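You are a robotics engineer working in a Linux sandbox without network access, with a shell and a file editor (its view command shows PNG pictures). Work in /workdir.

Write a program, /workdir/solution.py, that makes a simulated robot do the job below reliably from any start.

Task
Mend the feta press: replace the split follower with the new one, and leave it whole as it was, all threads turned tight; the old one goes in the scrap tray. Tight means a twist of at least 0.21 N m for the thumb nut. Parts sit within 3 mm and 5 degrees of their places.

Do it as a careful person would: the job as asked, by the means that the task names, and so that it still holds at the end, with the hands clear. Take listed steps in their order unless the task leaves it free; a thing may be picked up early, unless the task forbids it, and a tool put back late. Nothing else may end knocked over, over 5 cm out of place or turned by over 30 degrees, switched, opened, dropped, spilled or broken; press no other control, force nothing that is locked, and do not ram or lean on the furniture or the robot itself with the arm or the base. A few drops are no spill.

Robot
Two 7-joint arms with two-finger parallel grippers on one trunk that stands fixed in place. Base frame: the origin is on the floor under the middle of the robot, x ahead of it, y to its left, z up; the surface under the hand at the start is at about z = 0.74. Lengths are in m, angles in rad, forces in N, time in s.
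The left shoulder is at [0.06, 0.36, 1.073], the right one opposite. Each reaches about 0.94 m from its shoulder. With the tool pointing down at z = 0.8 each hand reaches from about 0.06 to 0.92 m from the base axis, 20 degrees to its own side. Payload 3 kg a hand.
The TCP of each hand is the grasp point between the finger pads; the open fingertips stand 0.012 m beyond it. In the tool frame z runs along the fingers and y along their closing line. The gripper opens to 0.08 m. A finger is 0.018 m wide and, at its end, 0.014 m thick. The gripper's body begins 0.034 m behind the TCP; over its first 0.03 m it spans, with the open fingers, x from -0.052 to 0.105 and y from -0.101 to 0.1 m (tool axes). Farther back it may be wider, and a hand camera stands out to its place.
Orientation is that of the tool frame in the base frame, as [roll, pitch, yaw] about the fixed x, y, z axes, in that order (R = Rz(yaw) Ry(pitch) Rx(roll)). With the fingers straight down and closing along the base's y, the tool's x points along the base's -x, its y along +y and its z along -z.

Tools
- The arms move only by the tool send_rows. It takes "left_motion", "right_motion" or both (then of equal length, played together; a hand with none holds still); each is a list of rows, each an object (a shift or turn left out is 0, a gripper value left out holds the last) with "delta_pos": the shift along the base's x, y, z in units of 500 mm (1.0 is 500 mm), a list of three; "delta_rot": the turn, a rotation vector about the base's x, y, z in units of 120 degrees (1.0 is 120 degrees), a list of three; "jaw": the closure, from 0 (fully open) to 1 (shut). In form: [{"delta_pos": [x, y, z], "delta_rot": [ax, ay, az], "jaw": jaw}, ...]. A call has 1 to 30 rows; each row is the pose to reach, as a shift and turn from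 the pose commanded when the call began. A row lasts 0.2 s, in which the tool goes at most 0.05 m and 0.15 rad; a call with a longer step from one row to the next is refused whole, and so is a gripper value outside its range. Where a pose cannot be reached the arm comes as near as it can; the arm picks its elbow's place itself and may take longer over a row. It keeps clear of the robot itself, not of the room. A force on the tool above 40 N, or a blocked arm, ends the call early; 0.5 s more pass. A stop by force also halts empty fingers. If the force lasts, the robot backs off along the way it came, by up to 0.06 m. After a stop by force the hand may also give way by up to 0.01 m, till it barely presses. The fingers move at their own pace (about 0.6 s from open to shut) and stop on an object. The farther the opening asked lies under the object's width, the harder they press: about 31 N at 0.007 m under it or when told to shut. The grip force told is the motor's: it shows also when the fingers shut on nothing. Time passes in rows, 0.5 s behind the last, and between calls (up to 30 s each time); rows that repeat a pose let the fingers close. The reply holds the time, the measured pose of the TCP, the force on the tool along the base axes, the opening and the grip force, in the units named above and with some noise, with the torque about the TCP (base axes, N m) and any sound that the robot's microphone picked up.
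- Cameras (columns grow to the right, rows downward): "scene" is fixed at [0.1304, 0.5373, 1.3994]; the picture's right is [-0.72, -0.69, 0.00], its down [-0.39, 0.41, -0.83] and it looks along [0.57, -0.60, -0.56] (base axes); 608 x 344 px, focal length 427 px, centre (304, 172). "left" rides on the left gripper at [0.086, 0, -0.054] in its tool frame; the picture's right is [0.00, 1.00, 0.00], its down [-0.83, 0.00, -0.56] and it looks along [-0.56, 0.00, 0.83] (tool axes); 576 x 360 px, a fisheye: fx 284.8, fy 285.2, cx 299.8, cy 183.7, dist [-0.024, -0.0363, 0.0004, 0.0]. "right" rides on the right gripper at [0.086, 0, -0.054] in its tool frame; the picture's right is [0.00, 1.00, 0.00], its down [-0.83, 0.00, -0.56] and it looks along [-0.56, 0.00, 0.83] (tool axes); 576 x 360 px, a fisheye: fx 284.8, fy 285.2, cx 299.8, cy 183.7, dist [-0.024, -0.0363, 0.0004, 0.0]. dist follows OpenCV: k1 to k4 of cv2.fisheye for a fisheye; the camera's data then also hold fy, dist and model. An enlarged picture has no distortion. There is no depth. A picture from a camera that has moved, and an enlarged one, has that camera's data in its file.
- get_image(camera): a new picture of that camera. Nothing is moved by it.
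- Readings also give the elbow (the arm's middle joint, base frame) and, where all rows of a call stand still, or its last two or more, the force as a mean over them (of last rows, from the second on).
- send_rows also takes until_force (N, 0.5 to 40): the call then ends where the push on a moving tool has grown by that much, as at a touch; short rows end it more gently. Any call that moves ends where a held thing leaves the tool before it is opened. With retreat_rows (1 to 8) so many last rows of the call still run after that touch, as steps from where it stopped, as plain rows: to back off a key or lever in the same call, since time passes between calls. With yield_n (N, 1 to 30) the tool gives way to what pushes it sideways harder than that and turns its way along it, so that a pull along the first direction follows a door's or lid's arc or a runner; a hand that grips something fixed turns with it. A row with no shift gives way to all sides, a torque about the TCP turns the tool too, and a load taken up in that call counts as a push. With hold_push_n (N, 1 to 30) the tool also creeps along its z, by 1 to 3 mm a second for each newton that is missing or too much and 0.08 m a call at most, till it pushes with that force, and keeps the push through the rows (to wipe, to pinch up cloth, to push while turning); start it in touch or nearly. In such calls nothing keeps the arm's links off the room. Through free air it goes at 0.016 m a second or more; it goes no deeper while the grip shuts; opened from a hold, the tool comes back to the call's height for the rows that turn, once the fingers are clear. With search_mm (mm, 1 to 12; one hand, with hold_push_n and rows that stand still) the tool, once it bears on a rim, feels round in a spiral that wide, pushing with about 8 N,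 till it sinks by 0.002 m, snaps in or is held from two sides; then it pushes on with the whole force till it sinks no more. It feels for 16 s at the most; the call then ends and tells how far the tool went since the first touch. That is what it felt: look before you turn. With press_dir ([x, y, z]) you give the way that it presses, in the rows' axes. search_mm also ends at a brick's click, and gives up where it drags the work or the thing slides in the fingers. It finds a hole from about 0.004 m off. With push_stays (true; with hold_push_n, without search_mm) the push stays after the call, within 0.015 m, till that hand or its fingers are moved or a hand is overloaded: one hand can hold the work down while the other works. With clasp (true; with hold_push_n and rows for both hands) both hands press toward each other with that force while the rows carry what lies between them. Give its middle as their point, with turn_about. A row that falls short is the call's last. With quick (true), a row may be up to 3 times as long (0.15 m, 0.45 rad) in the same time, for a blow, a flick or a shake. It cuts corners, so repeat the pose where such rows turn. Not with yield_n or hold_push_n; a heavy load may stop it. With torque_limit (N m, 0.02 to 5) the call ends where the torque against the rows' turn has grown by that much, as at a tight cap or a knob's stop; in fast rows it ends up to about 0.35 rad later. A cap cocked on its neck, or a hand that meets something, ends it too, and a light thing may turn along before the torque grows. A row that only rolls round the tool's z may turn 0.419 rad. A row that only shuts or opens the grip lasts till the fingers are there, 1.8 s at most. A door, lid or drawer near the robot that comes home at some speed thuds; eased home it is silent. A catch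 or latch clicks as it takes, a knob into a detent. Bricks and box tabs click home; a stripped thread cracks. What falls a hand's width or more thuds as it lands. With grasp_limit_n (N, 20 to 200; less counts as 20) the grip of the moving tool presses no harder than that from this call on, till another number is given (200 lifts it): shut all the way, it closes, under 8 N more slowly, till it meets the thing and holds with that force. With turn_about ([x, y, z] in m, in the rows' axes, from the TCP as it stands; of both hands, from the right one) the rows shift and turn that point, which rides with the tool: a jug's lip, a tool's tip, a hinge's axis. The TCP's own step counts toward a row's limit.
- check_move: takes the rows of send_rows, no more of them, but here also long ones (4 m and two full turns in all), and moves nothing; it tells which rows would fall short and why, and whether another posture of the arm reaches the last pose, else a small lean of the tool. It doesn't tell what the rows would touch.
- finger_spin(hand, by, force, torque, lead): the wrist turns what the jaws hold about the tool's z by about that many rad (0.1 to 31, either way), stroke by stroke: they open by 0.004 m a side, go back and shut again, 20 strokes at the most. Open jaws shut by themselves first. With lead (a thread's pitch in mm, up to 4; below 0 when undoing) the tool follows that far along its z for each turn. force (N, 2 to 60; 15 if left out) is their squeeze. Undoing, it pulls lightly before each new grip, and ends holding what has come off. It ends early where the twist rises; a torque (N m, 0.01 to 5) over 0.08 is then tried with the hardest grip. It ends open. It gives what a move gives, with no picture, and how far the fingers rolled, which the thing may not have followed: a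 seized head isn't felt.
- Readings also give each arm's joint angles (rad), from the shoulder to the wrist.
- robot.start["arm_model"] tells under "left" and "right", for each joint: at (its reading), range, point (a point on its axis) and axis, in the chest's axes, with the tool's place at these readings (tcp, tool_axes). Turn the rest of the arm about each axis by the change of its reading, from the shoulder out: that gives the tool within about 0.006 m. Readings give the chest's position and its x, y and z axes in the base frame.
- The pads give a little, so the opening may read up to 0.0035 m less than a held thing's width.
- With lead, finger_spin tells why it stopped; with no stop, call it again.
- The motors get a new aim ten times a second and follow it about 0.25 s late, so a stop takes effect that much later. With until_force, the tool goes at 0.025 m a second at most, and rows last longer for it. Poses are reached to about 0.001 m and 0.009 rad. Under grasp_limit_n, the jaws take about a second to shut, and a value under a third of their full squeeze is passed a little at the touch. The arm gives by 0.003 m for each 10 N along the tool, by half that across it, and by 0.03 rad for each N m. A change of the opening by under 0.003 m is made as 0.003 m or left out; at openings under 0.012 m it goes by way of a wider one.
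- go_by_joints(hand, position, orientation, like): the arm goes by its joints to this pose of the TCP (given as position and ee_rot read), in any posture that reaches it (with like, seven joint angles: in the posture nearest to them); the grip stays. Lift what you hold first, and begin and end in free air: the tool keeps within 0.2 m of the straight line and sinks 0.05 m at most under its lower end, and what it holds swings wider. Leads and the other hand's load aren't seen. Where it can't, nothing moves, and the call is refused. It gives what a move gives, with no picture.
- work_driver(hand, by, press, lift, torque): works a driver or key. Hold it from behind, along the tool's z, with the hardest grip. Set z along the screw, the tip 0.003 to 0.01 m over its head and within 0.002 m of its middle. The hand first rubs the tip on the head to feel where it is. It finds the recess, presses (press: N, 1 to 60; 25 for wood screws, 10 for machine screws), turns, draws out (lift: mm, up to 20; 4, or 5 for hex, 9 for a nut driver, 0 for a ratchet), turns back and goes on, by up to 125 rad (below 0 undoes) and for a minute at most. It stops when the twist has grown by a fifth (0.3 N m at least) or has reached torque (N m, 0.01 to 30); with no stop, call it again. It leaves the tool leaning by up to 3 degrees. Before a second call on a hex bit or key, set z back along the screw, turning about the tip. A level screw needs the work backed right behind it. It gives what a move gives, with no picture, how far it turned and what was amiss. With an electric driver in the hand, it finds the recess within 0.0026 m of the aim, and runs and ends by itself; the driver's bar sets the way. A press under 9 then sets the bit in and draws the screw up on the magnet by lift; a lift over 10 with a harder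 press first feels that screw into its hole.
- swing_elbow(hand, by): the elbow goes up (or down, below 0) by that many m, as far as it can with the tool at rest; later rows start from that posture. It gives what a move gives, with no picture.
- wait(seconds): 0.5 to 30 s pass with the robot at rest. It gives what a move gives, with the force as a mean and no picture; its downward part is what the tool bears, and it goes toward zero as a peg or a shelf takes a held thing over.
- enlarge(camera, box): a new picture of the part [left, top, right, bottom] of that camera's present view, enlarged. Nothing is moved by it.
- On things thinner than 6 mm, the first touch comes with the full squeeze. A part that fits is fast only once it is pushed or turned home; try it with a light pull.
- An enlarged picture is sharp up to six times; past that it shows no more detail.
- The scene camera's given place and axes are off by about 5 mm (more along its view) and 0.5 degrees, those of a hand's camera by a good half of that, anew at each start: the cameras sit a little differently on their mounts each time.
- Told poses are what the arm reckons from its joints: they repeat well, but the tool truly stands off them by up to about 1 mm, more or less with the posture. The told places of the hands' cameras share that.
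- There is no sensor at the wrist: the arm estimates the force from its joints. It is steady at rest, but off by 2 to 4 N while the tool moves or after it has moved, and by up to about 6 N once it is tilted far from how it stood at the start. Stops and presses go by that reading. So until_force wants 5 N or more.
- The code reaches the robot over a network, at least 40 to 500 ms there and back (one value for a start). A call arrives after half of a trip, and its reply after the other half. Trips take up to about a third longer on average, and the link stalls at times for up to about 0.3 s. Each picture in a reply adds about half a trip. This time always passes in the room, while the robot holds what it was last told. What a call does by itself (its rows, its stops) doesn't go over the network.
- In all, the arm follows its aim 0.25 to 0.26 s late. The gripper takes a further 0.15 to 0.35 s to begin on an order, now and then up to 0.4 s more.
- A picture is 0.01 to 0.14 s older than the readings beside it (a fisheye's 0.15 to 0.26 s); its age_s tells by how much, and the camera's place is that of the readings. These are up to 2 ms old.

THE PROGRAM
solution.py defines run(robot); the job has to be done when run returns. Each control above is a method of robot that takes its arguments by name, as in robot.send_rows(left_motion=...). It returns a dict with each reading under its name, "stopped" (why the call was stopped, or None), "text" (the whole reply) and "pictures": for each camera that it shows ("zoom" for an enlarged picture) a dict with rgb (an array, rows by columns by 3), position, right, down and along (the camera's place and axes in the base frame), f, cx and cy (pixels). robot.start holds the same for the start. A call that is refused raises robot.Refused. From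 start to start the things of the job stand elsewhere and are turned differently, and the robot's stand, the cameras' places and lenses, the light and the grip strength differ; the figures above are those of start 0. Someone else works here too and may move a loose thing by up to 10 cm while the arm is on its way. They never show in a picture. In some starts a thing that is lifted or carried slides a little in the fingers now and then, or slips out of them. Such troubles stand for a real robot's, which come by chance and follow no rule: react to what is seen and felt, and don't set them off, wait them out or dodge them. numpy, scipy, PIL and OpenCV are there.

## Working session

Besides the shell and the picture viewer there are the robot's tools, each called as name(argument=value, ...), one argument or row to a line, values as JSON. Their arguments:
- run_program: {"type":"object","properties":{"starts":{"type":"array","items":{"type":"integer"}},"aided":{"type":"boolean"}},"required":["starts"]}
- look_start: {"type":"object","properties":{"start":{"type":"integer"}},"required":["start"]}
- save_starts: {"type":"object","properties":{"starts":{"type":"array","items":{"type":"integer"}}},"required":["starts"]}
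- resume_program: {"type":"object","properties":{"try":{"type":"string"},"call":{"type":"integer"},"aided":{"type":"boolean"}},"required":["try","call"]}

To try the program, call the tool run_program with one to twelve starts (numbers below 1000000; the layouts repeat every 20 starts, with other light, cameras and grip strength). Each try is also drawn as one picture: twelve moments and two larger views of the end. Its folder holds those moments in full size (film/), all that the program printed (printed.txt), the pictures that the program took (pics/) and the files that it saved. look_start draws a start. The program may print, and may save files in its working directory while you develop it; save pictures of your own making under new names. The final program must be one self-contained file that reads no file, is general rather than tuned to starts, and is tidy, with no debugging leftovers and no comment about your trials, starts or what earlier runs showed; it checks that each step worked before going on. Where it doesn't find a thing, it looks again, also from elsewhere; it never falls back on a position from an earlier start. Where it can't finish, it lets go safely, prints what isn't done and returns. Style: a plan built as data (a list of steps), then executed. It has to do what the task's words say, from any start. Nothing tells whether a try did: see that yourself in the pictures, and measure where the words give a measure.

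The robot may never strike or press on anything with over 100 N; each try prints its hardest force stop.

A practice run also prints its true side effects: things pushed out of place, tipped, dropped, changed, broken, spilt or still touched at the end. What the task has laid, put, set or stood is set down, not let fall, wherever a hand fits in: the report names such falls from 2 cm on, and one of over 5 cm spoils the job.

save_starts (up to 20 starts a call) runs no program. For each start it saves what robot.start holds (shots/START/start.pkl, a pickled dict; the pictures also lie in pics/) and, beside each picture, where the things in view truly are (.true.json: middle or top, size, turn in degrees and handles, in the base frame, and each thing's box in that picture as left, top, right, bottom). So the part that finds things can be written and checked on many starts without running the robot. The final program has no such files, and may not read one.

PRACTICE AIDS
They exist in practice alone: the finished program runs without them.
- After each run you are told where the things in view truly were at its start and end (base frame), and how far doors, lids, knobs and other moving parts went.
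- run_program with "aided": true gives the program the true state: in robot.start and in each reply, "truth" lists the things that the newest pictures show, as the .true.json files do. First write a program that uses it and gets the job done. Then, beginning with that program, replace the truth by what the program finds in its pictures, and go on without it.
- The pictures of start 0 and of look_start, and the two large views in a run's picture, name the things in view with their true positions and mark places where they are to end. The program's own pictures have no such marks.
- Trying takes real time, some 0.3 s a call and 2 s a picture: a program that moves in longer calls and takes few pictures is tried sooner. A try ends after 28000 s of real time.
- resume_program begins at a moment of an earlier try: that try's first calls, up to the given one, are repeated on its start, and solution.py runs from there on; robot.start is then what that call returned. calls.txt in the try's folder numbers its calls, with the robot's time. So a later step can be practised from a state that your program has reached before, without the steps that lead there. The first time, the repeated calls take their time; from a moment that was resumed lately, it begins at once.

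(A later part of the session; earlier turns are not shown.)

```bash
cd /workdir && cat src/a_head.py src/b_shapes.py src/c_models.py src/d_vision.py
```

```text
"""Mend the feta press: swap its split follower for the new one and put it together again.

Parts are found by fitting the outlines of simple solid models to the edges in the hand
cameras' pictures. The job is the list PLAN at the end of this file; every step checks its result.
Lengths are in m, except in the part models, which are written in mm.
"""
from dataclasses import dataclass, field, replace
from functools import cached_property

import cv2
import numpy as np
from scipy.spatial.transform import Rotation

cv2.setNumThreads(1)

MM = 0.001
UP = np.array([0.0, 0.0, 1.0])


class Trouble(Exception):
    """A step did not work out; it may be tried again."""


def turn(yaw):
    return Rotation.from_rotvec(yaw * UP).as_matrix()


def rotvec(matrix):
    return Rotation.from_matrix(matrix).as_rotvec()


def spin(vector):
    return Rotation.from_rotvec(vector).as_matrix()


def wrap(angle, period=2 * np.pi):
    return (angle + period / 2) % period - period / 2


def gap(a, b):
    """Level distance between two points."""
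    return float(np.hypot(a[0] - b[0], a[1] - b[1]))


def at_height(point, z):
    return np.array([point[0], point[1], z])


def grid(*ticks):
    return np.stack(np.meshgrid(*ticks), -1).reshape(-1, len(ticks))


@dataclass
class Pose:
    p: np.ndarray
    R: np.ndarray = field(default_factory=lambda: np.eye(3))

    def __call__(self, points):
        return np.asarray(points) @ self.R.T + self.p

    def __mul__(self, other):
        return Pose(self(other.p), self.R @ other.R)

    def inverse(self):
        return Pose(-self.R.T @ self.p, self.R.T)

    def shifted(self, by):
        return Pose(self.p + by, self.R)

    @property
    def yaw(self):
        return float(np.arctan2(self.R[1, 0], self.R[0, 0]))

    @property
    def tilt(self):
        return float(np.arccos(np.clip(self.R[2, 2], -1, 1)))


# ---------------------------------------------------------------- models of the things

@dataclass
class Solid:
    """An upright cylinder (half is its radius) or box (half is a pair), in m; hollow if it has a wall."""
    centre: np.ndarray
    half: object
    z0: float
    z1: float
    drawn: bool = True
    wall: float = 0.0

    def blocks(self, points, eye, slack):
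        """Which of the points this solid hides from the eye."""
        start = points - [*self.centre, 0.0]
        ray = eye - points
        ray = np.where(np.abs(ray) < 1e-9, 1e-9, ray)
        spans = [np.array([self.z0 + slack - start[:, 2], self.z1 - slack - start[:, 2]]) / ray[:, 2]]
        if np.isscalar(self.half):
            a = (ray[:, :2] ** 2).sum(1)
            b = (ray[:, :2] * start[:, :2]).sum(1)
            c = (start[:, :2] ** 2).sum(1) - (self.half - slack) ** 2
            root = np.sqrt(np.maximum(b * b - a * c, 0))
            spans.append(np.array([-b - root, -b + root]) / a)
        else:
            for k in (0, 1):
                half = self.half[k] - slack
                spans.append(np.array([-half - start[:, k], half - start[:, k]]) / ray[:, k])
        enter = np.max([s.min(0) for s in spans], 0)
        leave = np.min([s.max(0) for s in spans], 0)
        hidden = np.minimum(leave, 1) > np.maximum(enter, 0)
        if self.wall:
            at_rim = points + ray * spans[0][1][:, None]
            hidden &= np.maximum(self.outside(points), self.outside(at_rim)) > -self.wall
        return hidden

    def outside(self, points):
        """Level distances of the points from the solid's footprint, below 0 inside it."""
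        offset = np.abs(points[:, :2] - self.centre)
        return np.hypot(*offset.T) - self.half if np.isscalar(self.half) else (offset - self.half).max(1)

    def clearance(self, points):
        """How far the points pass beside the solid when they come down from above."""
        outside = self.outside(points[points[:, 2] < self.z1 + MM])
        return (np.maximum(outside, -outside - self.wall) if self.wall else outside).min(initial=1.0)

    def swallows(self, points, depth):
        """Does any of the points lie so deep within the solid, or within its hollow?"""
        level = points[(points[:, 2] > self.z0) & (points[:, 2] < self.z1 - depth)]
        return self.outside(level).min(initial=1.0) < -depth

    def edges(self, eye, step):
        """Points and tangents along the edges and, for a cylinder, its two flanks as the eye sees them."""
        x, y = self.centre
        if np.isscalar(self.half):
            lines = [circle(x, y, z, self.half, step) for z in (self.z0, self.z1)]
            bearing = np.arctan2(eye[1] - y, eye[0] - x)
            spread = np.arccos(min(1.0, self.half / max(gap(eye, self.centre), 1e-9)))
            feet = [(x + self.half * np.cos(a), y + self.half * np.sin(a))
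                    for a in (bearing - spread, bearing + spread)]
        else:
            feet = [(x + i * self.half[0], y + j * self.half[1]) for i, j in ((1, 1), (1, -1), (-1, -1), (-1, 1))]
            lines = [segment((*feet[k - 1], z), (*feet[k], z), step) for k in range(4) for z in (self.z0, self.z1)]
        return lines + [segment((*foot, self.z0), (*foot, self.z1), step) for foot in feet]


def circle(x, y, z, radius, step):
    angles = np.linspace(0, 2 * np.pi, max(16, int(2 * np.pi * radius / step)), endpoint=False)
    cos, sin, zero = np.cos(angles), np.sin(angles), 0 * angles
    return np.c_[x + radius * cos, y + radius * sin, z + zero], np.c_[-sin, cos, zero]


def segment(a, b, step):
    a, b = np.array(a), np.array(b)
    length = np.linalg.norm(b - a)
    count = max(1, int(length / step))
    share = (np.arange(count)[:, None] + 0.5) / count
    return a + share * (b - a), np.tile((b - a) / length, (count, 1))


def cylinder(radius, z0, z1, y=0.0, drawn=True, wall=0.0):
    return Solid(np.array([0.0, y]) * MM, radius * MM, z0 * MM, z1 * MM, drawn, wall * MM)


def box(length, width, z0, z1, y=0.0, wall=0.0):
    return Solid(np.array([0.0, y]) * MM, (length / 2 * MM, width / 2 * MM), z0 * MM, z1 * MM, True, wall * MM)


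@dataclass
class Shape:
    """Solids, and rings (x, y, z, radius in mm) drawn on their faces; step is the outline's grain."""
    solids: list
    rings: list = field(default_factory=list)
    step: float = 1.5 * MM

    @cached_property
    def points(self):
        """Points along the solids' edges, and halfway from there to their middles."""
        points = []
        for solid in self.solids:
            edges = np.vstack([line[0] for line in solid.edges(UP, 5 * MM)])
            points += [edges, (edges + [*solid.centre, (solid.z0 + solid.z1) / 2]) / 2]
        return np.vstack(points)

    def outline(self, pose, eye, screens=(), coarse=1.0):
        """The edge points that the eye sees, with their tangents; screens are (shape, pose) in the way."""
        own_eye, step = pose.inverse()(eye), self.step * coarse
        lines = [line for solid in self.solids if solid.drawn for line in solid.edges(own_eye, step)]
        lines += [circle(*(np.array(ring) * MM), step / 2) for ring in self.rings]
        points, tangents = (np.vstack(column) for column in zip(*lines))
        seen = ~self.hides(points, own_eye, 0.15 * MM)
        points, tangents = pose(points[seen]), tangents[seen] @ pose.R.T
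        for shape, place in screens:
            seen = ~shape.hides(place.inverse()(points), place.inverse()(eye), 0.15 * MM)
            points, tangents = points[seen], tangents[seen]
        return points, tangents

    def hides(self, points, eye, slack):
        return np.any([solid.blocks(points, eye, slack) for solid in self.solids], 0)

    def depth(self, rotation):
        """How far the shape reaches below its origin when it is turned so."""
        return max(0.0, -(self.points @ rotation[2]).min())

    def solids_at(self, offset):
        return [replace(solid, centre=solid.centre + offset[:2], z0=solid.z0 + offset[2], z1=solid.z1 + offset[2])
                for solid in self.solids]


@dataclass(eq=False)
class Kind:
    """A sort of thing.

    period: the turn after which it looks the same, 0 if it is round. grip: the TCP's height over its foot.
    tips: the angles from upright at which it may come to rest after a fall.
    """
    shape: Shape
    height: float
    period: float = 0.0
    width: float = 0.0
    grip: float = 0.0
    tips: tuple = ()

    @property
    def grain(self):
        """The step of a search for it in a wide picture."""
        return 1.4 * self.shape.step

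    @property
    def small(self):
        """A picture tells how far off a large thing is; a small one is taken to lie on the ground."""
        return self.shape.step < 2 * MM

    def resting(self, point, rotation):
        """Its pose when it rests, turned so, with its middle over this point of the ground."""
        return Pose(point - at_height(rotation[:, 2] * self.height / 2, -self.shape.depth(rotation)), rotation)

    def attitudes(self):
        """The ways in which it may lie other than upright."""
        return [turn(yaw) @ spin([0, tip, 0]) for tip in self.tips
                for yaw in np.linspace(0, 2 * np.pi, 1 if tip == np.pi else 16 if self.small else 24, endpoint=False)]


STUD_SPAN = 75
NUT = Kind(Shape([cylinder(15.9, 6.3, 15), cylinder(9, 0, 6.3), cylinder(14.6, 15, 15.9, drawn=False)],
                 [(0, 0, 16, 4.33), (0, 0, 16, 14.9), (0, 0, 0, 4.33)]),
           16 * MM, width=31 * MM, grip=14 * MM, tips=(0.95, np.pi / 2, np.pi))
SPACER = Kind(Shape([cylinder(11, 0.6, 19.6)], [(0, 0, 20, 4.6), (0, 0, 0, 4.6)]),
              20 * MM, width=22 * MM, grip=16 * MM, tips=(np.pi / 2,))
BAR = Kind(Shape([box(31.6, 196, 0, 16)], [(0, STUD_SPAN, 16, 5), (0, -STUD_SPAN, 16, 5)], 3 * MM),
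           16 * MM, np.pi, width=32 * MM, grip=17 * MM)
FOLLOWER = Kind(Shape([cylinder(43.5, 1.5, 28.6), cylinder(14.8, 28.6, 88.8)], step=3 * MM),
                90 * MM, width=30 * MM, grip=78 * MM, tips=(0.6, np.pi / 2, 2.05))
HOOP = Kind(Shape([cylinder(47.9, 8, 60, wall=3.3)]), 60 * MM)
STUD = Kind(Shape([cylinder(4, -10, -1.5), cylinder(2.9, -1.5, -0.1, drawn=False)], [(0, 0, 0, 2.95)], 0.8 * MM), 0.0)
BASE = Kind(Shape([box(130, 200, 0, 20), cylinder(3.8, 26, 157, y=STUD_SPAN), cylinder(3.8, 26, 157, y=-STUD_SPAN)],
                  step=4 * MM), 158 * MM, np.pi)
TRAY = Kind(Shape([box(138, 138, 0, 24.5, wall=5)], step=4 * MM), 25 * MM, np.pi / 2)
BOARD = Kind(Shape([box(260, 700, 0, 9), box(244, 684, 8.5, 9.1)], step=7 * MM), 9 * MM, np.pi)

# ---------------------------------------------------------------- seeing

@dataclass
class Fit:
    """support: the share of the outline that lies on edges. all_round: the same, in its worst direction."""
    pose: Pose
    support: float = 0.0
    all_round: float = 0.0

    def score(self):
        return self.support + self.all_round


def all_round(scores, normals):
    """The mean score of those outline points that face the way in which the scores are worst."""
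    angles = np.arange(8) * np.pi / 8
    facing = (normals @ [np.cos(angles), np.sin(angles)]) ** 8
    return (scores @ facing / (facing.sum(0) + 0.02 * len(normals))).min(-1)


class View:
    """A picture with its camera; mount is the camera's shift and turn from where it is said to be."""

    def __init__(self, picture, mount=np.zeros(6)):
        self.picture = picture
        said = Pose(np.array(picture["position"]), np.array([picture[k] for k in ("right", "down", "along")]).T)
        self.camera = said * Pose(mount[:3], spin(mount[3:]))
        self.eye = self.camera.p
        self.slopes = {}

    def project(self, points):
        lens = self.picture
        x, y, z = np.moveaxis((points - self.eye) @ self.camera.R, -1, 0)
        if lens.get("model") == "fisheye":
            off_axis = np.maximum(np.hypot(x, y), 1e-9)
            angle = np.minimum(np.arctan2(off_axis, z), 1.4)
            scale = angle * (1 + np.polyval([*lens["dist"][::-1], 0], angle * angle)) / off_axis
        else:
            scale = 1 / np.maximum(z, 1e-3)
        return np.stack([lens["cx"] + lens["f"] * x * scale, lens["cy"] + lens.get("fy", lens["f"]) * y * scale], -1)

    def pixel_size(self, point):
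        own = self.camera.inverse()(point)
        return (np.linalg.norm(own) if self.picture.get("model") == "fisheye" else own[2]) / self.picture["f"]

    def inside(self, pixels, margin=3):
        height, width = self.picture["rgb"].shape[:2]
        return np.all((pixels > margin) & (pixels < [width - 1 - margin, height - 1 - margin]), -1)

    def edge_field(self, blur):
        """Per pixel: the colour gradient's structure tensor as (trace, xx - yy, 2 xy)."""
        blur = round(float(blur), 1)
        if blur not in self.slopes:
            lab = cv2.cvtColor(self.picture["rgb"].astype(np.float32) / 255, cv2.COLOR_RGB2Lab)
            lab = cv2.GaussianBlur(lab * np.float32([1.0, 1.5, 1.5]), (0, 0), blur)
            gx, gy = (cv2.Sobel(lab, cv2.CV_32F, i, 1 - i, scale=np.hypot(blur, 1.2) / 8) for i in (1, 0))
            xx, yy, xy = (gx * gx).sum(2), (gy * gy).sum(2), (gx * gy).sum(2)
            self.slopes[blur] = np.dstack([xx + yy, xx - yy, 2 * xy])
        return self.slopes[blur]

    def sample(self, blur, pixels, normals):
        """Squared edge strength at the pixels: in all, and its excess along the normals over that across."""
        pixels = pixels.astype(np.float32)
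        values = cv2.remap(self.edge_field(blur), pixels[..., 0], pixels[..., 1], cv2.INTER_LINEAR)
        nx, ny = normals[..., 0], normals[..., 1]
        return values[..., 0], values[..., 1] * (nx * nx - ny * ny) + values[..., 2] * 2 * nx * ny

    def warmth(self, shape, pose):
        """How much redder than blue the picture is within the shape's first solid."""
        solid = shape.solids[0]
        across = np.linspace(-0.6, 0.6, 5) * np.min(solid.half)
        pixels = self.project(pose(grid(across, across, np.linspace(solid.z0, solid.z1, 5)[1:-1])))
        colours = cv2.remap(self.picture["rgb"], pixels[None].astype(np.float32), None, cv2.INTER_NEAREST)[0] + 1.0
        return np.median((colours[:, 0] - colours[:, 2]) / colours.sum(1))

    def trace(self, points, tangents):
        pixels = self.project(points)
        along = self.project(points + 0.1 * MM * tangents) - pixels
        along /= np.maximum(np.linalg.norm(along, axis=-1, keepdims=True), 1e-9)
        return pixels, along[..., ::-1] * [1, -1]

    def search(self, shape, guesses, reach, grain, screens=(), axes=np.eye(3)[:2], keep=3):
        """The best matches of the outline on a grid that reaches so far round each guess, along two axes."""
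        reach = np.broadcast_to(reach, 2)
        cells = np.ceil(reach / 0.03).astype(int)
        halves = reach / cells
        shifts = grid(*(np.linspace(-half, half, 2 * int(np.ceil(half / grain)) + 1) for half in halves)) @ axes
        middles = grid(*((2 * np.arange(n) + 1 - n) * half for n, half in zip(cells, halves))) @ axes
        blur = max(1.0, round(0.6 * grain / self.pixel_size(guesses[0].p)))
        found = []
        for guess in guesses:
            whole = len(shape.outline(guess, self.eye, coarse=2.5)[0])
            for middle in middles:
                pose = guess.shifted(middle)
                points, tangents = shape.outline(pose, self.eye, screens, coarse=2.5)
                pixels, normals = self.trace(points, tangents)
                if self.inside(pixels).sum() < 0.25 * whole:
                    continue
                energy, excess = self.sample(blur, self.project(points + shifts[:, None]), normals)
                scores = excess / (energy + 4.0)
                match = (scores.mean(1) + all_round(scores, normals)) * min(1.0, len(points) / (0.7 * whole))
                found.append((match.max(), pose.shifted(shifts[match.argmax()])))
        return [pose for _, pose in sorted(found, key=lambda item: -item[0])[:keep]]

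    def refine(self, shape, pose, freedom, slack, screens=(), axes=np.eye(3)):
        """Draw the outline onto the nearest edges. freedom: how far shifts and turns along axes may go."""
        freedom = np.array(freedom, float)
        free = freedom > 0
        blur = 1.0 if self.picture.get("model") == "fisheye" else 1.5
        first = max(2.5, slack / self.pixel_size(pose.p))
        moved = np.zeros(free.sum())
        for reach in [*np.geomspace(first, 2.5, 5), 2.5]:
            points, tangents = shape.outline(pose, self.eye, screens)
            pixels, normals = self.trace(points, tangents)
            seen = self.inside(pixels)
            if seen.sum() < max(12, 0.4 * len(seen)):
                return Fit(pose)
            points, pixels, normals = points[seen], pixels[seen], normals[seen]
            offsets = np.linspace(-reach - 1, reach + 1, 8 * int(reach) + 9)
            energy, excess = self.sample(blur, pixels[:, None] + offsets[:, None] * normals[:, None], normals[:, None])
            strength = np.sqrt(np.maximum(excess, 0))
            peaks = np.zeros(strength.shape)
            peaks[:, 1:-1] = (strength[:, 1:-1] >= strength[:, :-2]) & (strength[:, 1:-1] > strength[:, 2:])
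            clear = peaks * np.maximum(excess, 0) / (energy + 2.0)
            best = (clear * strength ** 0.3 * np.exp(-0.5 * (offsets / reach) ** 2)).argmax(1)
            miss, trust = offsets[best], clear[np.arange(len(best)), best]
            moves = [np.tile(a, (len(points), 1)) for a in axes] + [np.cross(a, points - pose.p) for a in axes]
            slope = np.stack([((self.project(points + 1e-4 * m) - pixels) * normals).sum(1) / 1e-4
                              for m, used in zip(moves, free) if used], 1)
            stiff, step = 1 / freedom[free] ** 2, np.zeros(free.sum())
            for _ in range(5):
                weight = 0.1 * trust / (1 + ((miss - slope @ step) / (0.45 * reach)) ** 2) ** 2
                step = np.linalg.solve(slope.T @ (weight[:, None] * slope) + np.diag(stiff),
                                       slope.T @ (weight * miss) - stiff * moved)
            moved += step
            change = np.zeros(6)
            change[free] = step
            pose = Pose(pose.p + change[:3] @ axes, spin(change[3:] @ axes) @ pose.R)
        on_edge = trust * (np.abs(miss - slope @ step) < 2.5)
        in_sight = len(points) / len(shape.outline(pose, self.eye)[0])
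        return Fit(pose, on_edge.mean(), all_round(on_edge, normals) * min(1.0, in_sight / 0.7))
```

```bash
cd /workdir && cat src/e_arm.py src/f_scene.py
```

```text
# ---------------------------------------------------------------- moving

FULL_OPENING = 0.08
FINGERTIP = 0.012
REACH = 0.765
ACROSS = 0.45


def down(yaw=0.0, lean=0.0):
    """The tool pointing down. At yaw 0 its camera is on the robot's side; a lean raises the camera."""
    return turn(yaw) @ np.diag([-1.0, 1.0, -1.0]) @ spin([0, lean, 0])


def heading(tool):
    return wrap(tool.yaw + np.pi)


def hand_shape(opening):
    """Fingers and palm in the tool's frame, as they stand in the camera's way."""
    half = opening / 2 / MM
    return Shape([box(20, 16, -10, 12.5, y=side * (half + 7.5)) for side in (1, -1)]
                 + [box(24, 30, -40, -10, y=side * (half + 16)) for side in (1, -1)]
                 + [box(66, 202, -64, -34)])


def hand_points(opening):
    """Points on the fingers, the palm and the wrist, in the tool's frame."""
    half = opening / 2 / MM
    finger = np.vstack([grid([-9, 0, 9], half + np.array([0, 7, 14]), [12]),
                        grid([-11, 0, 11], half + np.array([8, 18, 28]), [-12])])
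    return MM * np.vstack([finger, finger * [1, -1, 1],
                           grid(np.linspace(-33, 33, 9), np.linspace(-101, 101, 26), [-34, -64]),
                           grid(np.linspace(-52, 105, 21), np.linspace(-30, 30, 8), [-34, -64]),
                           grid(np.linspace(-55, 55, 8), np.linspace(-55, 55, 8), [-110, -160])])


class Arm:
    """One arm with its camera.

    aim: the pose last commanded. grip: the held thing's pose in the tool. strained: its posture has hindered it.
    """

    def __init__(self, robot, hand):
        self.robot, self.hand, self.reply = robot, hand, robot.start
        self.side = 1 if hand == "left" else -1
        model = robot.start["arm_model"][hand]
        self.shoulder = np.array(model["point"][0])
        self.wrist_middle = np.mean(model["range"][6])
        self.aim = self.tool
        self.lens = robot.start["pictures"][hand]
        self.camera = self.tool.inverse() * View(self.lens).camera
        self.mount = np.zeros(6)
        self.held = self.grip = None
        self.strained = False

    def read(self, name):
        return np.array(self.reply[f"{self.hand}_{name}"])

    @property
    def tool(self):
        return Pose(self.read("position"), Rotation.from_euler("xyz", self.read("ee_rot")).as_matrix())

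    @property
    def opening(self):
        return float(self.read("grip_width"))

    @property
    def yaw(self):
        return heading(self.aim)

    @property
    def middle_yaw(self):
        """The yaw at which the wrist joint stands in the middle of its range."""
        return self.yaw + self.side * (self.wrist_middle - self.read("joint angles")[6])

    def stretch(self, point):
        """How far the arm has to reach for the point; a way across the trunk to the other arm counts for more."""
        return gap(self.shoulder, point) + 5 * max(0.0, -self.side * point[1] - ACROSS * point[0])

    def within_reach(self, point):
        """The point, drawn away from the trunk and the other arm, and toward the shoulder if it lies too far out."""
        x = max(point[0], 0.28)
        point = np.array([x, self.side * max(self.side * point[1], -ACROSS * x), point[2]])
        out = at_height(point - self.shoulder, 0)
        return point - out * max(0.0, 1 - REACH / np.linalg.norm(out))

    def send(self, steps, opening=None, **options):
        """One call: first the fingers, then the (shift, turn) steps from the aim. Returns why it fell short."""
        rows = [] if opening is None else [{"jaw": float(np.clip(1 - opening / FULL_OPENING, 0, 1))}]
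        rows += [{"delta_pos": (shift / 0.5).tolist(), "delta_rot": (swing / np.radians(120)).tolist()}
                 for shift, swing in steps]
        self.reply = self.robot.send_rows(**{f"{self.hand}_motion": rows}, **options)
        if steps:
            self.aim = Pose(self.aim.p + steps[-1][0], spin(steps[-1][1]) @ self.aim.R)
        stopped = self.reply["stopped"]
        if not stopped and np.linalg.norm(self.tool.p - self.aim.p) > 8 * MM:
            stopped, self.strained = "the hand fell short of its aim", True
        if stopped:
            self.aim = self.tool
        self.feel_load()
        return stopped

    def feel_load(self):
        """Note it if the held thing is gone."""
        if self.held and self.opening < 8 * MM:
            thing, self.held = self.held, None
            thing.pose, thing.astray, thing.fell = self.tool * self.grip, True, True
            raise Trouble(f"the {thing.name} has slipped from the {self.hand} hand")

    def go(self, target, opening=None, step=0.04, **options):
        """Move straight to the target, turning the way that the wrist joint allows."""
        start = self.aim
        change = target.R @ start.R.T
        twist = np.arctan2(change[1, 0] - change[0, 1], change[0, 0] + change[1, 1])
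        spare = self.middle_yaw - self.yaw
        twist = spare + wrap(twist - spare)
        shift, swing = target.p - start.p, rotvec(change @ turn(-twist))
        count = int(np.ceil(max(1, np.linalg.norm(shift) / step, (abs(twist) + np.linalg.norm(swing)) / 0.14)))
        path = [Pose(start.p + share * shift, spin(share * swing) @ turn(share * twist) @ start.R)
                for share in np.arange(1, count + 1) / count]
        for first in range(0, count, 22):
            steps = [(pose.p - self.aim.p, rotvec(pose.R @ self.aim.R.T)) for pose in path[first:first + 22]]
            steps += steps[-1:] * (first + 22 >= count)
            stopped = self.send(steps, None if first else opening, **options)
            if stopped:
                return stopped
        if np.linalg.norm(self.tool.p - self.aim.p) > 2 * MM:
            self.aim = self.tool
        return None

    def move(self, target, opening=None, **options):
        """As go, where nothing ought to be met."""
        stopped = self.go(target, opening, **options)
        if stopped:
            raise Trouble(f"the {self.hand} hand was stopped: {stopped}")

    def unwind(self, target):
        """Go to the target by the joints, into a posture like that at the start."""
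        self.reply = self.robot.go_by_joints(hand=self.hand, position=target.p.tolist(),
                                             orientation=Rotation.from_matrix(target.R).as_euler("xyz").tolist(),
                                             like=list(self.robot.start[f"{self.hand}_joint angles"]))
        self.aim, self.strained = self.tool, False
        self.feel_load()

    def rise(self, by, **options):
        self.move(self.aim.shifted(by * UP), **options)

    def settle(self, target, tolerance=0.4 * MM):
        """Move to the target and trim away what the joints' readings show to be left."""
        for _ in range(3):
            self.move(target)
            miss, skew = self.tool.p - target.p, rotvec(self.tool.R @ target.R.T)
            if np.hypot(*miss[:2]) < tolerance and np.linalg.norm(skew) < 0.012:
                return
            self.aim = Pose(target.p + 0.7 * miss, spin(0.7 * skew) @ target.R)
        self.aim = target

    def roll(self, by, rise=0.0, opening=None, rate=0.4, **options):
        """Turn about the tool's own axis, anticlockwise as seen from above."""
        count = int(np.ceil(abs(by) / rate)) or 1
        axis = -self.aim.R[:, 2]
        return self.send([(share * rise * axis, share * by * axis) for share in np.arange(1, count + 1) / count],
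                         opening, **options)

    def fingers(self, opening, **options):
        self.send([], opening, **options)

    def pause(self):
        self.reply = self.robot.wait(seconds=0.5)
        self.feel_load()

    def steady(self, name):
        """The upright part of the force or the torque, with the arm at rest."""
        readings = []
        for _ in range(3):
            self.pause()
            readings.append(self.read(name)[2])
        return float(np.mean(readings))

    def look(self):
        return View(self.robot.get_image(camera=self.hand)["pictures"][self.hand], self.mount)

    def look_closely(self, points, margin):
        """An enlarged view of the points and so much round them, or None if they are out of sight."""
        camera = self.tool * self.camera
        axes = dict(zip(("right", "down", "along"), camera.R.T))
        wide = View({**self.lens, "position": camera.p, **axes}, self.mount)
        pixels, border = wide.project(points), margin / wide.pixel_size(points.mean(0))
        low, high = pixels.min(0) - border, pixels.max(0) + border
        middle, half = (low + high) / 2, max(40, (high - low).max() / 2)
        size = wide.picture["rgb"].shape[1::-1]
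        low, high = np.maximum(middle - half, 0), np.minimum(middle + half, size)
        if (high - low).min() < 40:
            return None
        reply = self.robot.enlarge(camera=self.hand, box=[int(edge) for edge in (*low, *high)])
        return View(reply["pictures"]["zoom"], self.mount)

    def calibrate(self, views, points, height):
        """Correct the camera's mount from views of one point of known height, seen at these places."""
        rows, misses = [], []
        for view, point in zip(views, points):
            ray = (point - view.eye) / np.linalg.norm(point - view.eye)
            weight = (np.eye(3) - np.outer(ray, ray)) / (0.25 * MM) + np.outer(ray, ray) / MM
            swing = np.cross(np.eye(3), view.camera.inverse()(point)).T
            rows.append(weight @ np.c_[view.camera.R, view.camera.R @ swing, -np.eye(3)])
            misses.append(-weight @ point)
        prior = np.diag([1 / 0.003] * 3 + [1 / 0.005] * 3 + [0, 0, 1 / 0.0003])
        matrix = np.vstack([*rows, prior])
        wanted = np.concatenate([*misses, prior @ np.r_[-self.mount, 0, 0, height]])
        solution = np.linalg.lstsq(matrix, wanted, rcond=None)[0]
        if np.abs(matrix @ solution - wanted).max() > 8:
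            raise Trouble(f"the {self.hand} camera's views do not agree")
        self.mount = self.mount + solution[:6]
        return solution[6:]


# ---------------------------------------------------------------- what is known of the things

TABLE = 0.74
SIDES = {"left": 1, "right": -1}
PLATE = 20 * MM
THREAD_LENGTH = 7 * MM
TOPPLED = 0.3
GOOD_FIT = 0.5
ROUND_FIT = 0.28
SURE_SCORE = 1.0
FLAT = [0.02, 0.02, 0, 0, 0, 0.2]
FREE = [0.01, 0.01, 0.004, 0.04, 0.04, 0.1]
FALLEN = [0.02, 0.02, 0.001, 0.04, 0.04, 0.3]
TUMBLED = [0.02, 0.02, 0.02, 0.3, 0.3, 0.3]
IN_HAND = [0.006, 0.002, 0.006, 0.01, 0.1, 0.02]


@dataclass(eq=False)
class Thing:
    """One thing of the job.

    seat: its place on the press's base. berth: how far to the press's left it is set aside.
    astray: it may lie anywhere and any way up. fell: it has slipped from the hand and not been taken up again.
    warmth: its colour when it was last measured.
    summit: for a nut, how high over its seat it was seen before it was screwed down.
    """
    name: str
    kind: Kind
    seat: np.ndarray = None
    seated: bool = False
    berth: float = 0.0
    pose: Pose = None
    astray: bool = False
    fell: bool = False
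    warmth: float = None
    summit: float = 0.0

    @property
    def middle(self):
        return self.pose(self.kind.height / 2 * UP)

    @property
    def tumbled(self):
        """It is large enough to lie propped on other things, at any height and tilt."""
        return self.astray and not self.kind.small


class Scene:
    def __init__(self):
        def part(name, kind, y, z, **more):
            return Thing(name, kind, np.array([0.0, y, z]) * MM, **{"seated": True, **more})

        self.board, self.base, self.tray = Thing("board", BOARD), Thing("press", BASE), Thing("scrap tray", TRAY)
        self.hoop = part("hoop", HOOP, 0, 20)
        self.studs = {name: part(f"{name} stud", STUD, side * STUD_SPAN, 158) for name, side in SIDES.items()}
        parts = [part("split follower", FOLLOWER, 0, 20, berth=0.3),
                 part("new follower", FOLLOWER, 0, 20, berth=-0.3, seated=False),
                 part("crossbar", BAR, 0, 110)]
        for name, side in SIDES.items():
            parts += [part(f"{name} spacer", SPACER, side * STUD_SPAN, 126, berth=side * 0.16),
                      part(f"{name} nut", NUT, side * STUD_SPAN, 146, berth=side * 0.24)]
        self.parts = {thing.name: thing for thing in parts}

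    @property
    def assembled(self):
        return [thing for thing in (self.hoop, *self.parts.values()) if thing.seated]

    @property
    def top(self):
        """The height that a hand or its load must clear to pass over the press."""
        return TABLE + BOARD.height + BASE.height + NUT.height

    def seat_of(self, thing):
        return self.base.pose * Pose(thing.seat)

    def landing_of(self, thing):
        """Where the part comes to rest on the press: a follower in the hoop, a nut at the top of its thread."""
        if thing.kind is FOLLOWER:
            return self.hoop.pose
        return self.seat_of(thing).shifted(THREAD_LENGTH * (thing.kind is NUT) * UP)

    def sits(self, thing):
        """Does the part stand straight in its place on the press?"""
        miss = thing.pose.p - self.landing_of(thing).p
        return np.hypot(*miss[:2]) < 6 * MM and miss[2] < 2.5 * MM and thing.pose.tilt < 0.12

    def put(self, thing, pose):
        """Note where a thing is; the press and what sits on it go together."""
        if thing.seated and thing.kind in (STUD, NUT, SPACER) and gap(pose.p, self.seat_of(thing).p) > 3 * MM:
            self.put(self.base, self.base.pose.shifted(at_height(pose.p - self.seat_of(thing).p, 0)))
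        if thing is self.base:
            pose = Pose(pose.p, turn(wrap(pose.yaw, np.pi)))
            for part in (*self.assembled, *self.studs.values()):
                height = pose(part.seat)[2] if part.pose is None else part.pose.p[2]
                part.pose = Pose(at_height(pose(part.seat), height), pose.R)
        thing.pose = pose

    def shape_of(self, thing):
        if thing is not self.base:
            return thing.kind.shape
        solids = [solid for part in self.assembled for solid in part.kind.shape.solids_at(part.seat)]
        return replace(BASE.shape, solids=BASE.shape.solids + solids)

    def others(self, thing):
        """Everything of known place that stands above the board, but for this thing."""
        own = [thing, *(self.assembled if thing is self.base else ())]
        return [other for other in (self.base, self.hoop, self.tray, *self.parts.values())
                if other.pose is not None and other not in own]

    def screens(self, arm, thing):
        if arm.held:
            arm.held.pose = arm.tool * arm.grip
        return [(hand_shape(arm.opening), arm.tool)] + [
            (other.kind.shape, other.pose) for other in self.others(thing) if other is not self.tray]

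    def clearance(self, points, thing):
        return min(solid.clearance(other.pose.inverse()(points))
                   for other in (self.board, *self.others(thing)) for solid in other.kind.shape.solids)

    def possible(self, thing, pose):
        """Could the thing lie so? It cannot reach into the table or another thing, nor lie flat in the hoop."""
        points = pose(thing.kind.shape.points)
        hollow = [self.tray] + [self.hoop] * (pose.tilt < 1.0)
        return points[:, 2].min() > TABLE - 0.012 and not any(
            solid.swallows(other.pose.inverse()(points), 6 * MM)
            for other in self.others(thing) if other not in hollow for solid in other.kind.shape.solids)

    def could_be(self, thing, view, fit):
        """Is this match good enough, in outline, colour and place, to be the thing lying somewhere unknown?"""
        return (fit.all_round > ROUND_FIT and (thing.kind.small or self.possible(thing, fit.pose))
                and (thing.warmth is None or abs(view.warmth(thing.kind.shape, fit.pose) - thing.warmth) < 0.11))

    def floor(self, point, thing):
        """The height on which a loose thing rests at this point."""
        if thing is self.board:
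            return TABLE
        for ground, thickness in ((self.base, PLATE), (self.tray, 4 * MM), (self.board, BOARD.height)):
            if ground.pose is not None and ground is not thing and (ground is self.board or thing.seat is not None):
                if ground.kind.shape.solids[0].outside(ground.pose.inverse()(point[None]))[0] < 0:
                    return ground.pose.p[2] + thickness
        return TABLE

    def grounded(self, thing, pose, eye):
        """The pose slid along the line of sight until the thing stands on something."""
        ray = pose(thing.kind.height / 2 * UP) - eye
        lowest = pose.p[2] - thing.kind.shape.depth(pose.R)
        return pose.shifted(ray * (self.floor(pose.p, thing) - lowest) / ray[2])

    def perches(self, thing):
        """Places on the press where a fallen thing may lie: the middle of each, and how far it reaches."""
        levels = [(PLATE, 0.09)] * thing.astray + [(PLATE + HOOP.height, 0.06), (BASE.height, 0.03)] * thing.tumbled
        return [(self.base.pose(level * UP), span) for level, span in levels]

    def seek(self, arm, thing, centre, reach, yaw=0.0, spread=np.pi):
        """Search a wide picture round the centre, and check the likely places in an enlarged one."""
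        view, kind = arm.look(), thing.kind
        shape, screens = self.shape_of(thing), self.screens(arm, thing)
        size = max(np.max(solid.half) for solid in shape.solids)
        spread = min(spread, kind.period / 2)
        yaws = yaw + np.linspace(-spread, spread, 2 * int(np.ceil(spread * size / (2.5 * kind.grain))) + 1)
        rotations = [turn(angle) for angle in yaws] + kind.attitudes() * thing.astray
        grounds = [(at_height(centre, TABLE + BOARD.height / 2), reach)] + self.perches(thing)
        poses = [pose for ground, span in grounds
                 for pose in view.search(shape, [kind.resting(ground, rotation) for rotation in rotations], span,
                                         kind.grain, screens, keep=6 + 30 * thing.astray)]
        if thing.tumbled:
            fits = [view.refine(shape, pose, TUMBLED, 2 * kind.grain, screens) for pose in poses]
        else:
            fits = [view.refine(shape, self.grounded(thing, pose, view.eye), FLAT, 1.5 * kind.grain, screens)
                    for pose in poses]
        tried = [other.pose.p for other in self.others(thing) if thing.name in self.parts and other.name in self.parts]
        for fit in sorted(fits, key=Fit.score, reverse=True):
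            likely = self.could_be(thing, view, fit) if thing.astray else fit.support > GOOD_FIT
            if likely and all(gap(fit.pose.p, point) > 0.02 for point in tried):
                tried.append(fit.pose.p)
                if (self.identify if thing.astray else self.gauge)(arm, thing, fit.pose):
                    return True
        return False

    def measure(self, arm, thing, guesses, freedom, reach, axes=np.eye(3), plane=(0, 1)):
        """Fit the thing in an enlarged picture, within reach of the guesses. Returns view and fit, or None."""
        shape, screens = self.shape_of(thing), self.screens(arm, thing)
        view = arm.look_closely(shape.outline(guesses[0], arm.tool(arm.camera.p), coarse=2.5)[0], reach + 2 * MM)
        if view is None:
            return None
        grain = min(0.7 * shape.step, 2 * MM)
        likely = view.search(shape, guesses, reach, grain, screens, axes[list(plane)], keep=2 + len(guesses) // 2)
        fits = [view.refine(shape, pose, freedom, 2 * grain, screens, axes) for pose in likely]
        fit = max(fits, key=Fit.score, default=None)
        return (view, fit) if fit and fit.support > GOOD_FIT else None

    def gauge(self, arm, thing, guess=None, reach=0.012):
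        """Measure a standing thing near where it is thought to be, and note its pose."""
        guess = guess or thing.pose
        level = guess.R if guess.tilt > (0.06 if thing.tumbled else TOPPLED) else turn(guess.yaw)
        sways = [0.04 * UP] * (thing.kind.period > 0) + [np.array([0.07, 0, 0])] * (thing.kind is BAR)
        guesses = [Pose(guess.p, level @ spin(sway)) for sway in (0 * UP, *sways, *(-sway for sway in sways))]
        loose = thing.name in self.parts and not (thing.seated and thing.kind is FOLLOWER)
        seen = self.measure(arm, thing, guesses, FREE if loose else FLAT, reach)
        if seen is None:
            return False
        self.put(thing, seen[1].pose)
        if loose and not thing.astray:
            thing.warmth = seen[0].warmth(thing.kind.shape, thing.pose)
        return True

    def identify(self, arm, thing, guess):
        """Measure a fallen thing, whichever way up it may lie, and note its pose."""
        kind, middle = thing.kind, guess(thing.kind.height / 2 * UP)
        ground = at_height(middle, self.floor(middle, thing))
        guesses = [kind.resting(ground, rotation) for rotation in (turn(guess.yaw), *kind.attitudes())]
        seen = self.measure(arm, thing, *((guesses, FALLEN) if kind.small else ([guess], TUMBLED)), 0.015)
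        if seen is None or not self.could_be(thing, *seen) or not (kind.small or seen[1].score() > SURE_SCORE):
            return False
        self.put(thing, seen[1].pose)
        return True

    def gauge_held(self, arm):
        """Measure how the held thing sits between the fingers."""
        tool = arm.tool
        for leans, reach in (([0], 0.004), ([0, -0.1, 0.1, -0.2, 0.2, -0.35, 0.35], 0.015)):
            guesses = [tool * Pose(np.zeros(3), spin([0, lean, 0])) * arm.grip for lean in leans]
            seen = self.measure(arm, arm.held, guesses, IN_HAND, reach, tool.R.T, (0, 2))
            if seen:
                arm.held.pose, arm.grip = seen[1].pose, tool.inverse() * seen[1].pose
                arm.held.warmth = arm.held.warmth or seen[0].warmth(arm.held.kind.shape, seen[1].pose)
                return True
        return False
```

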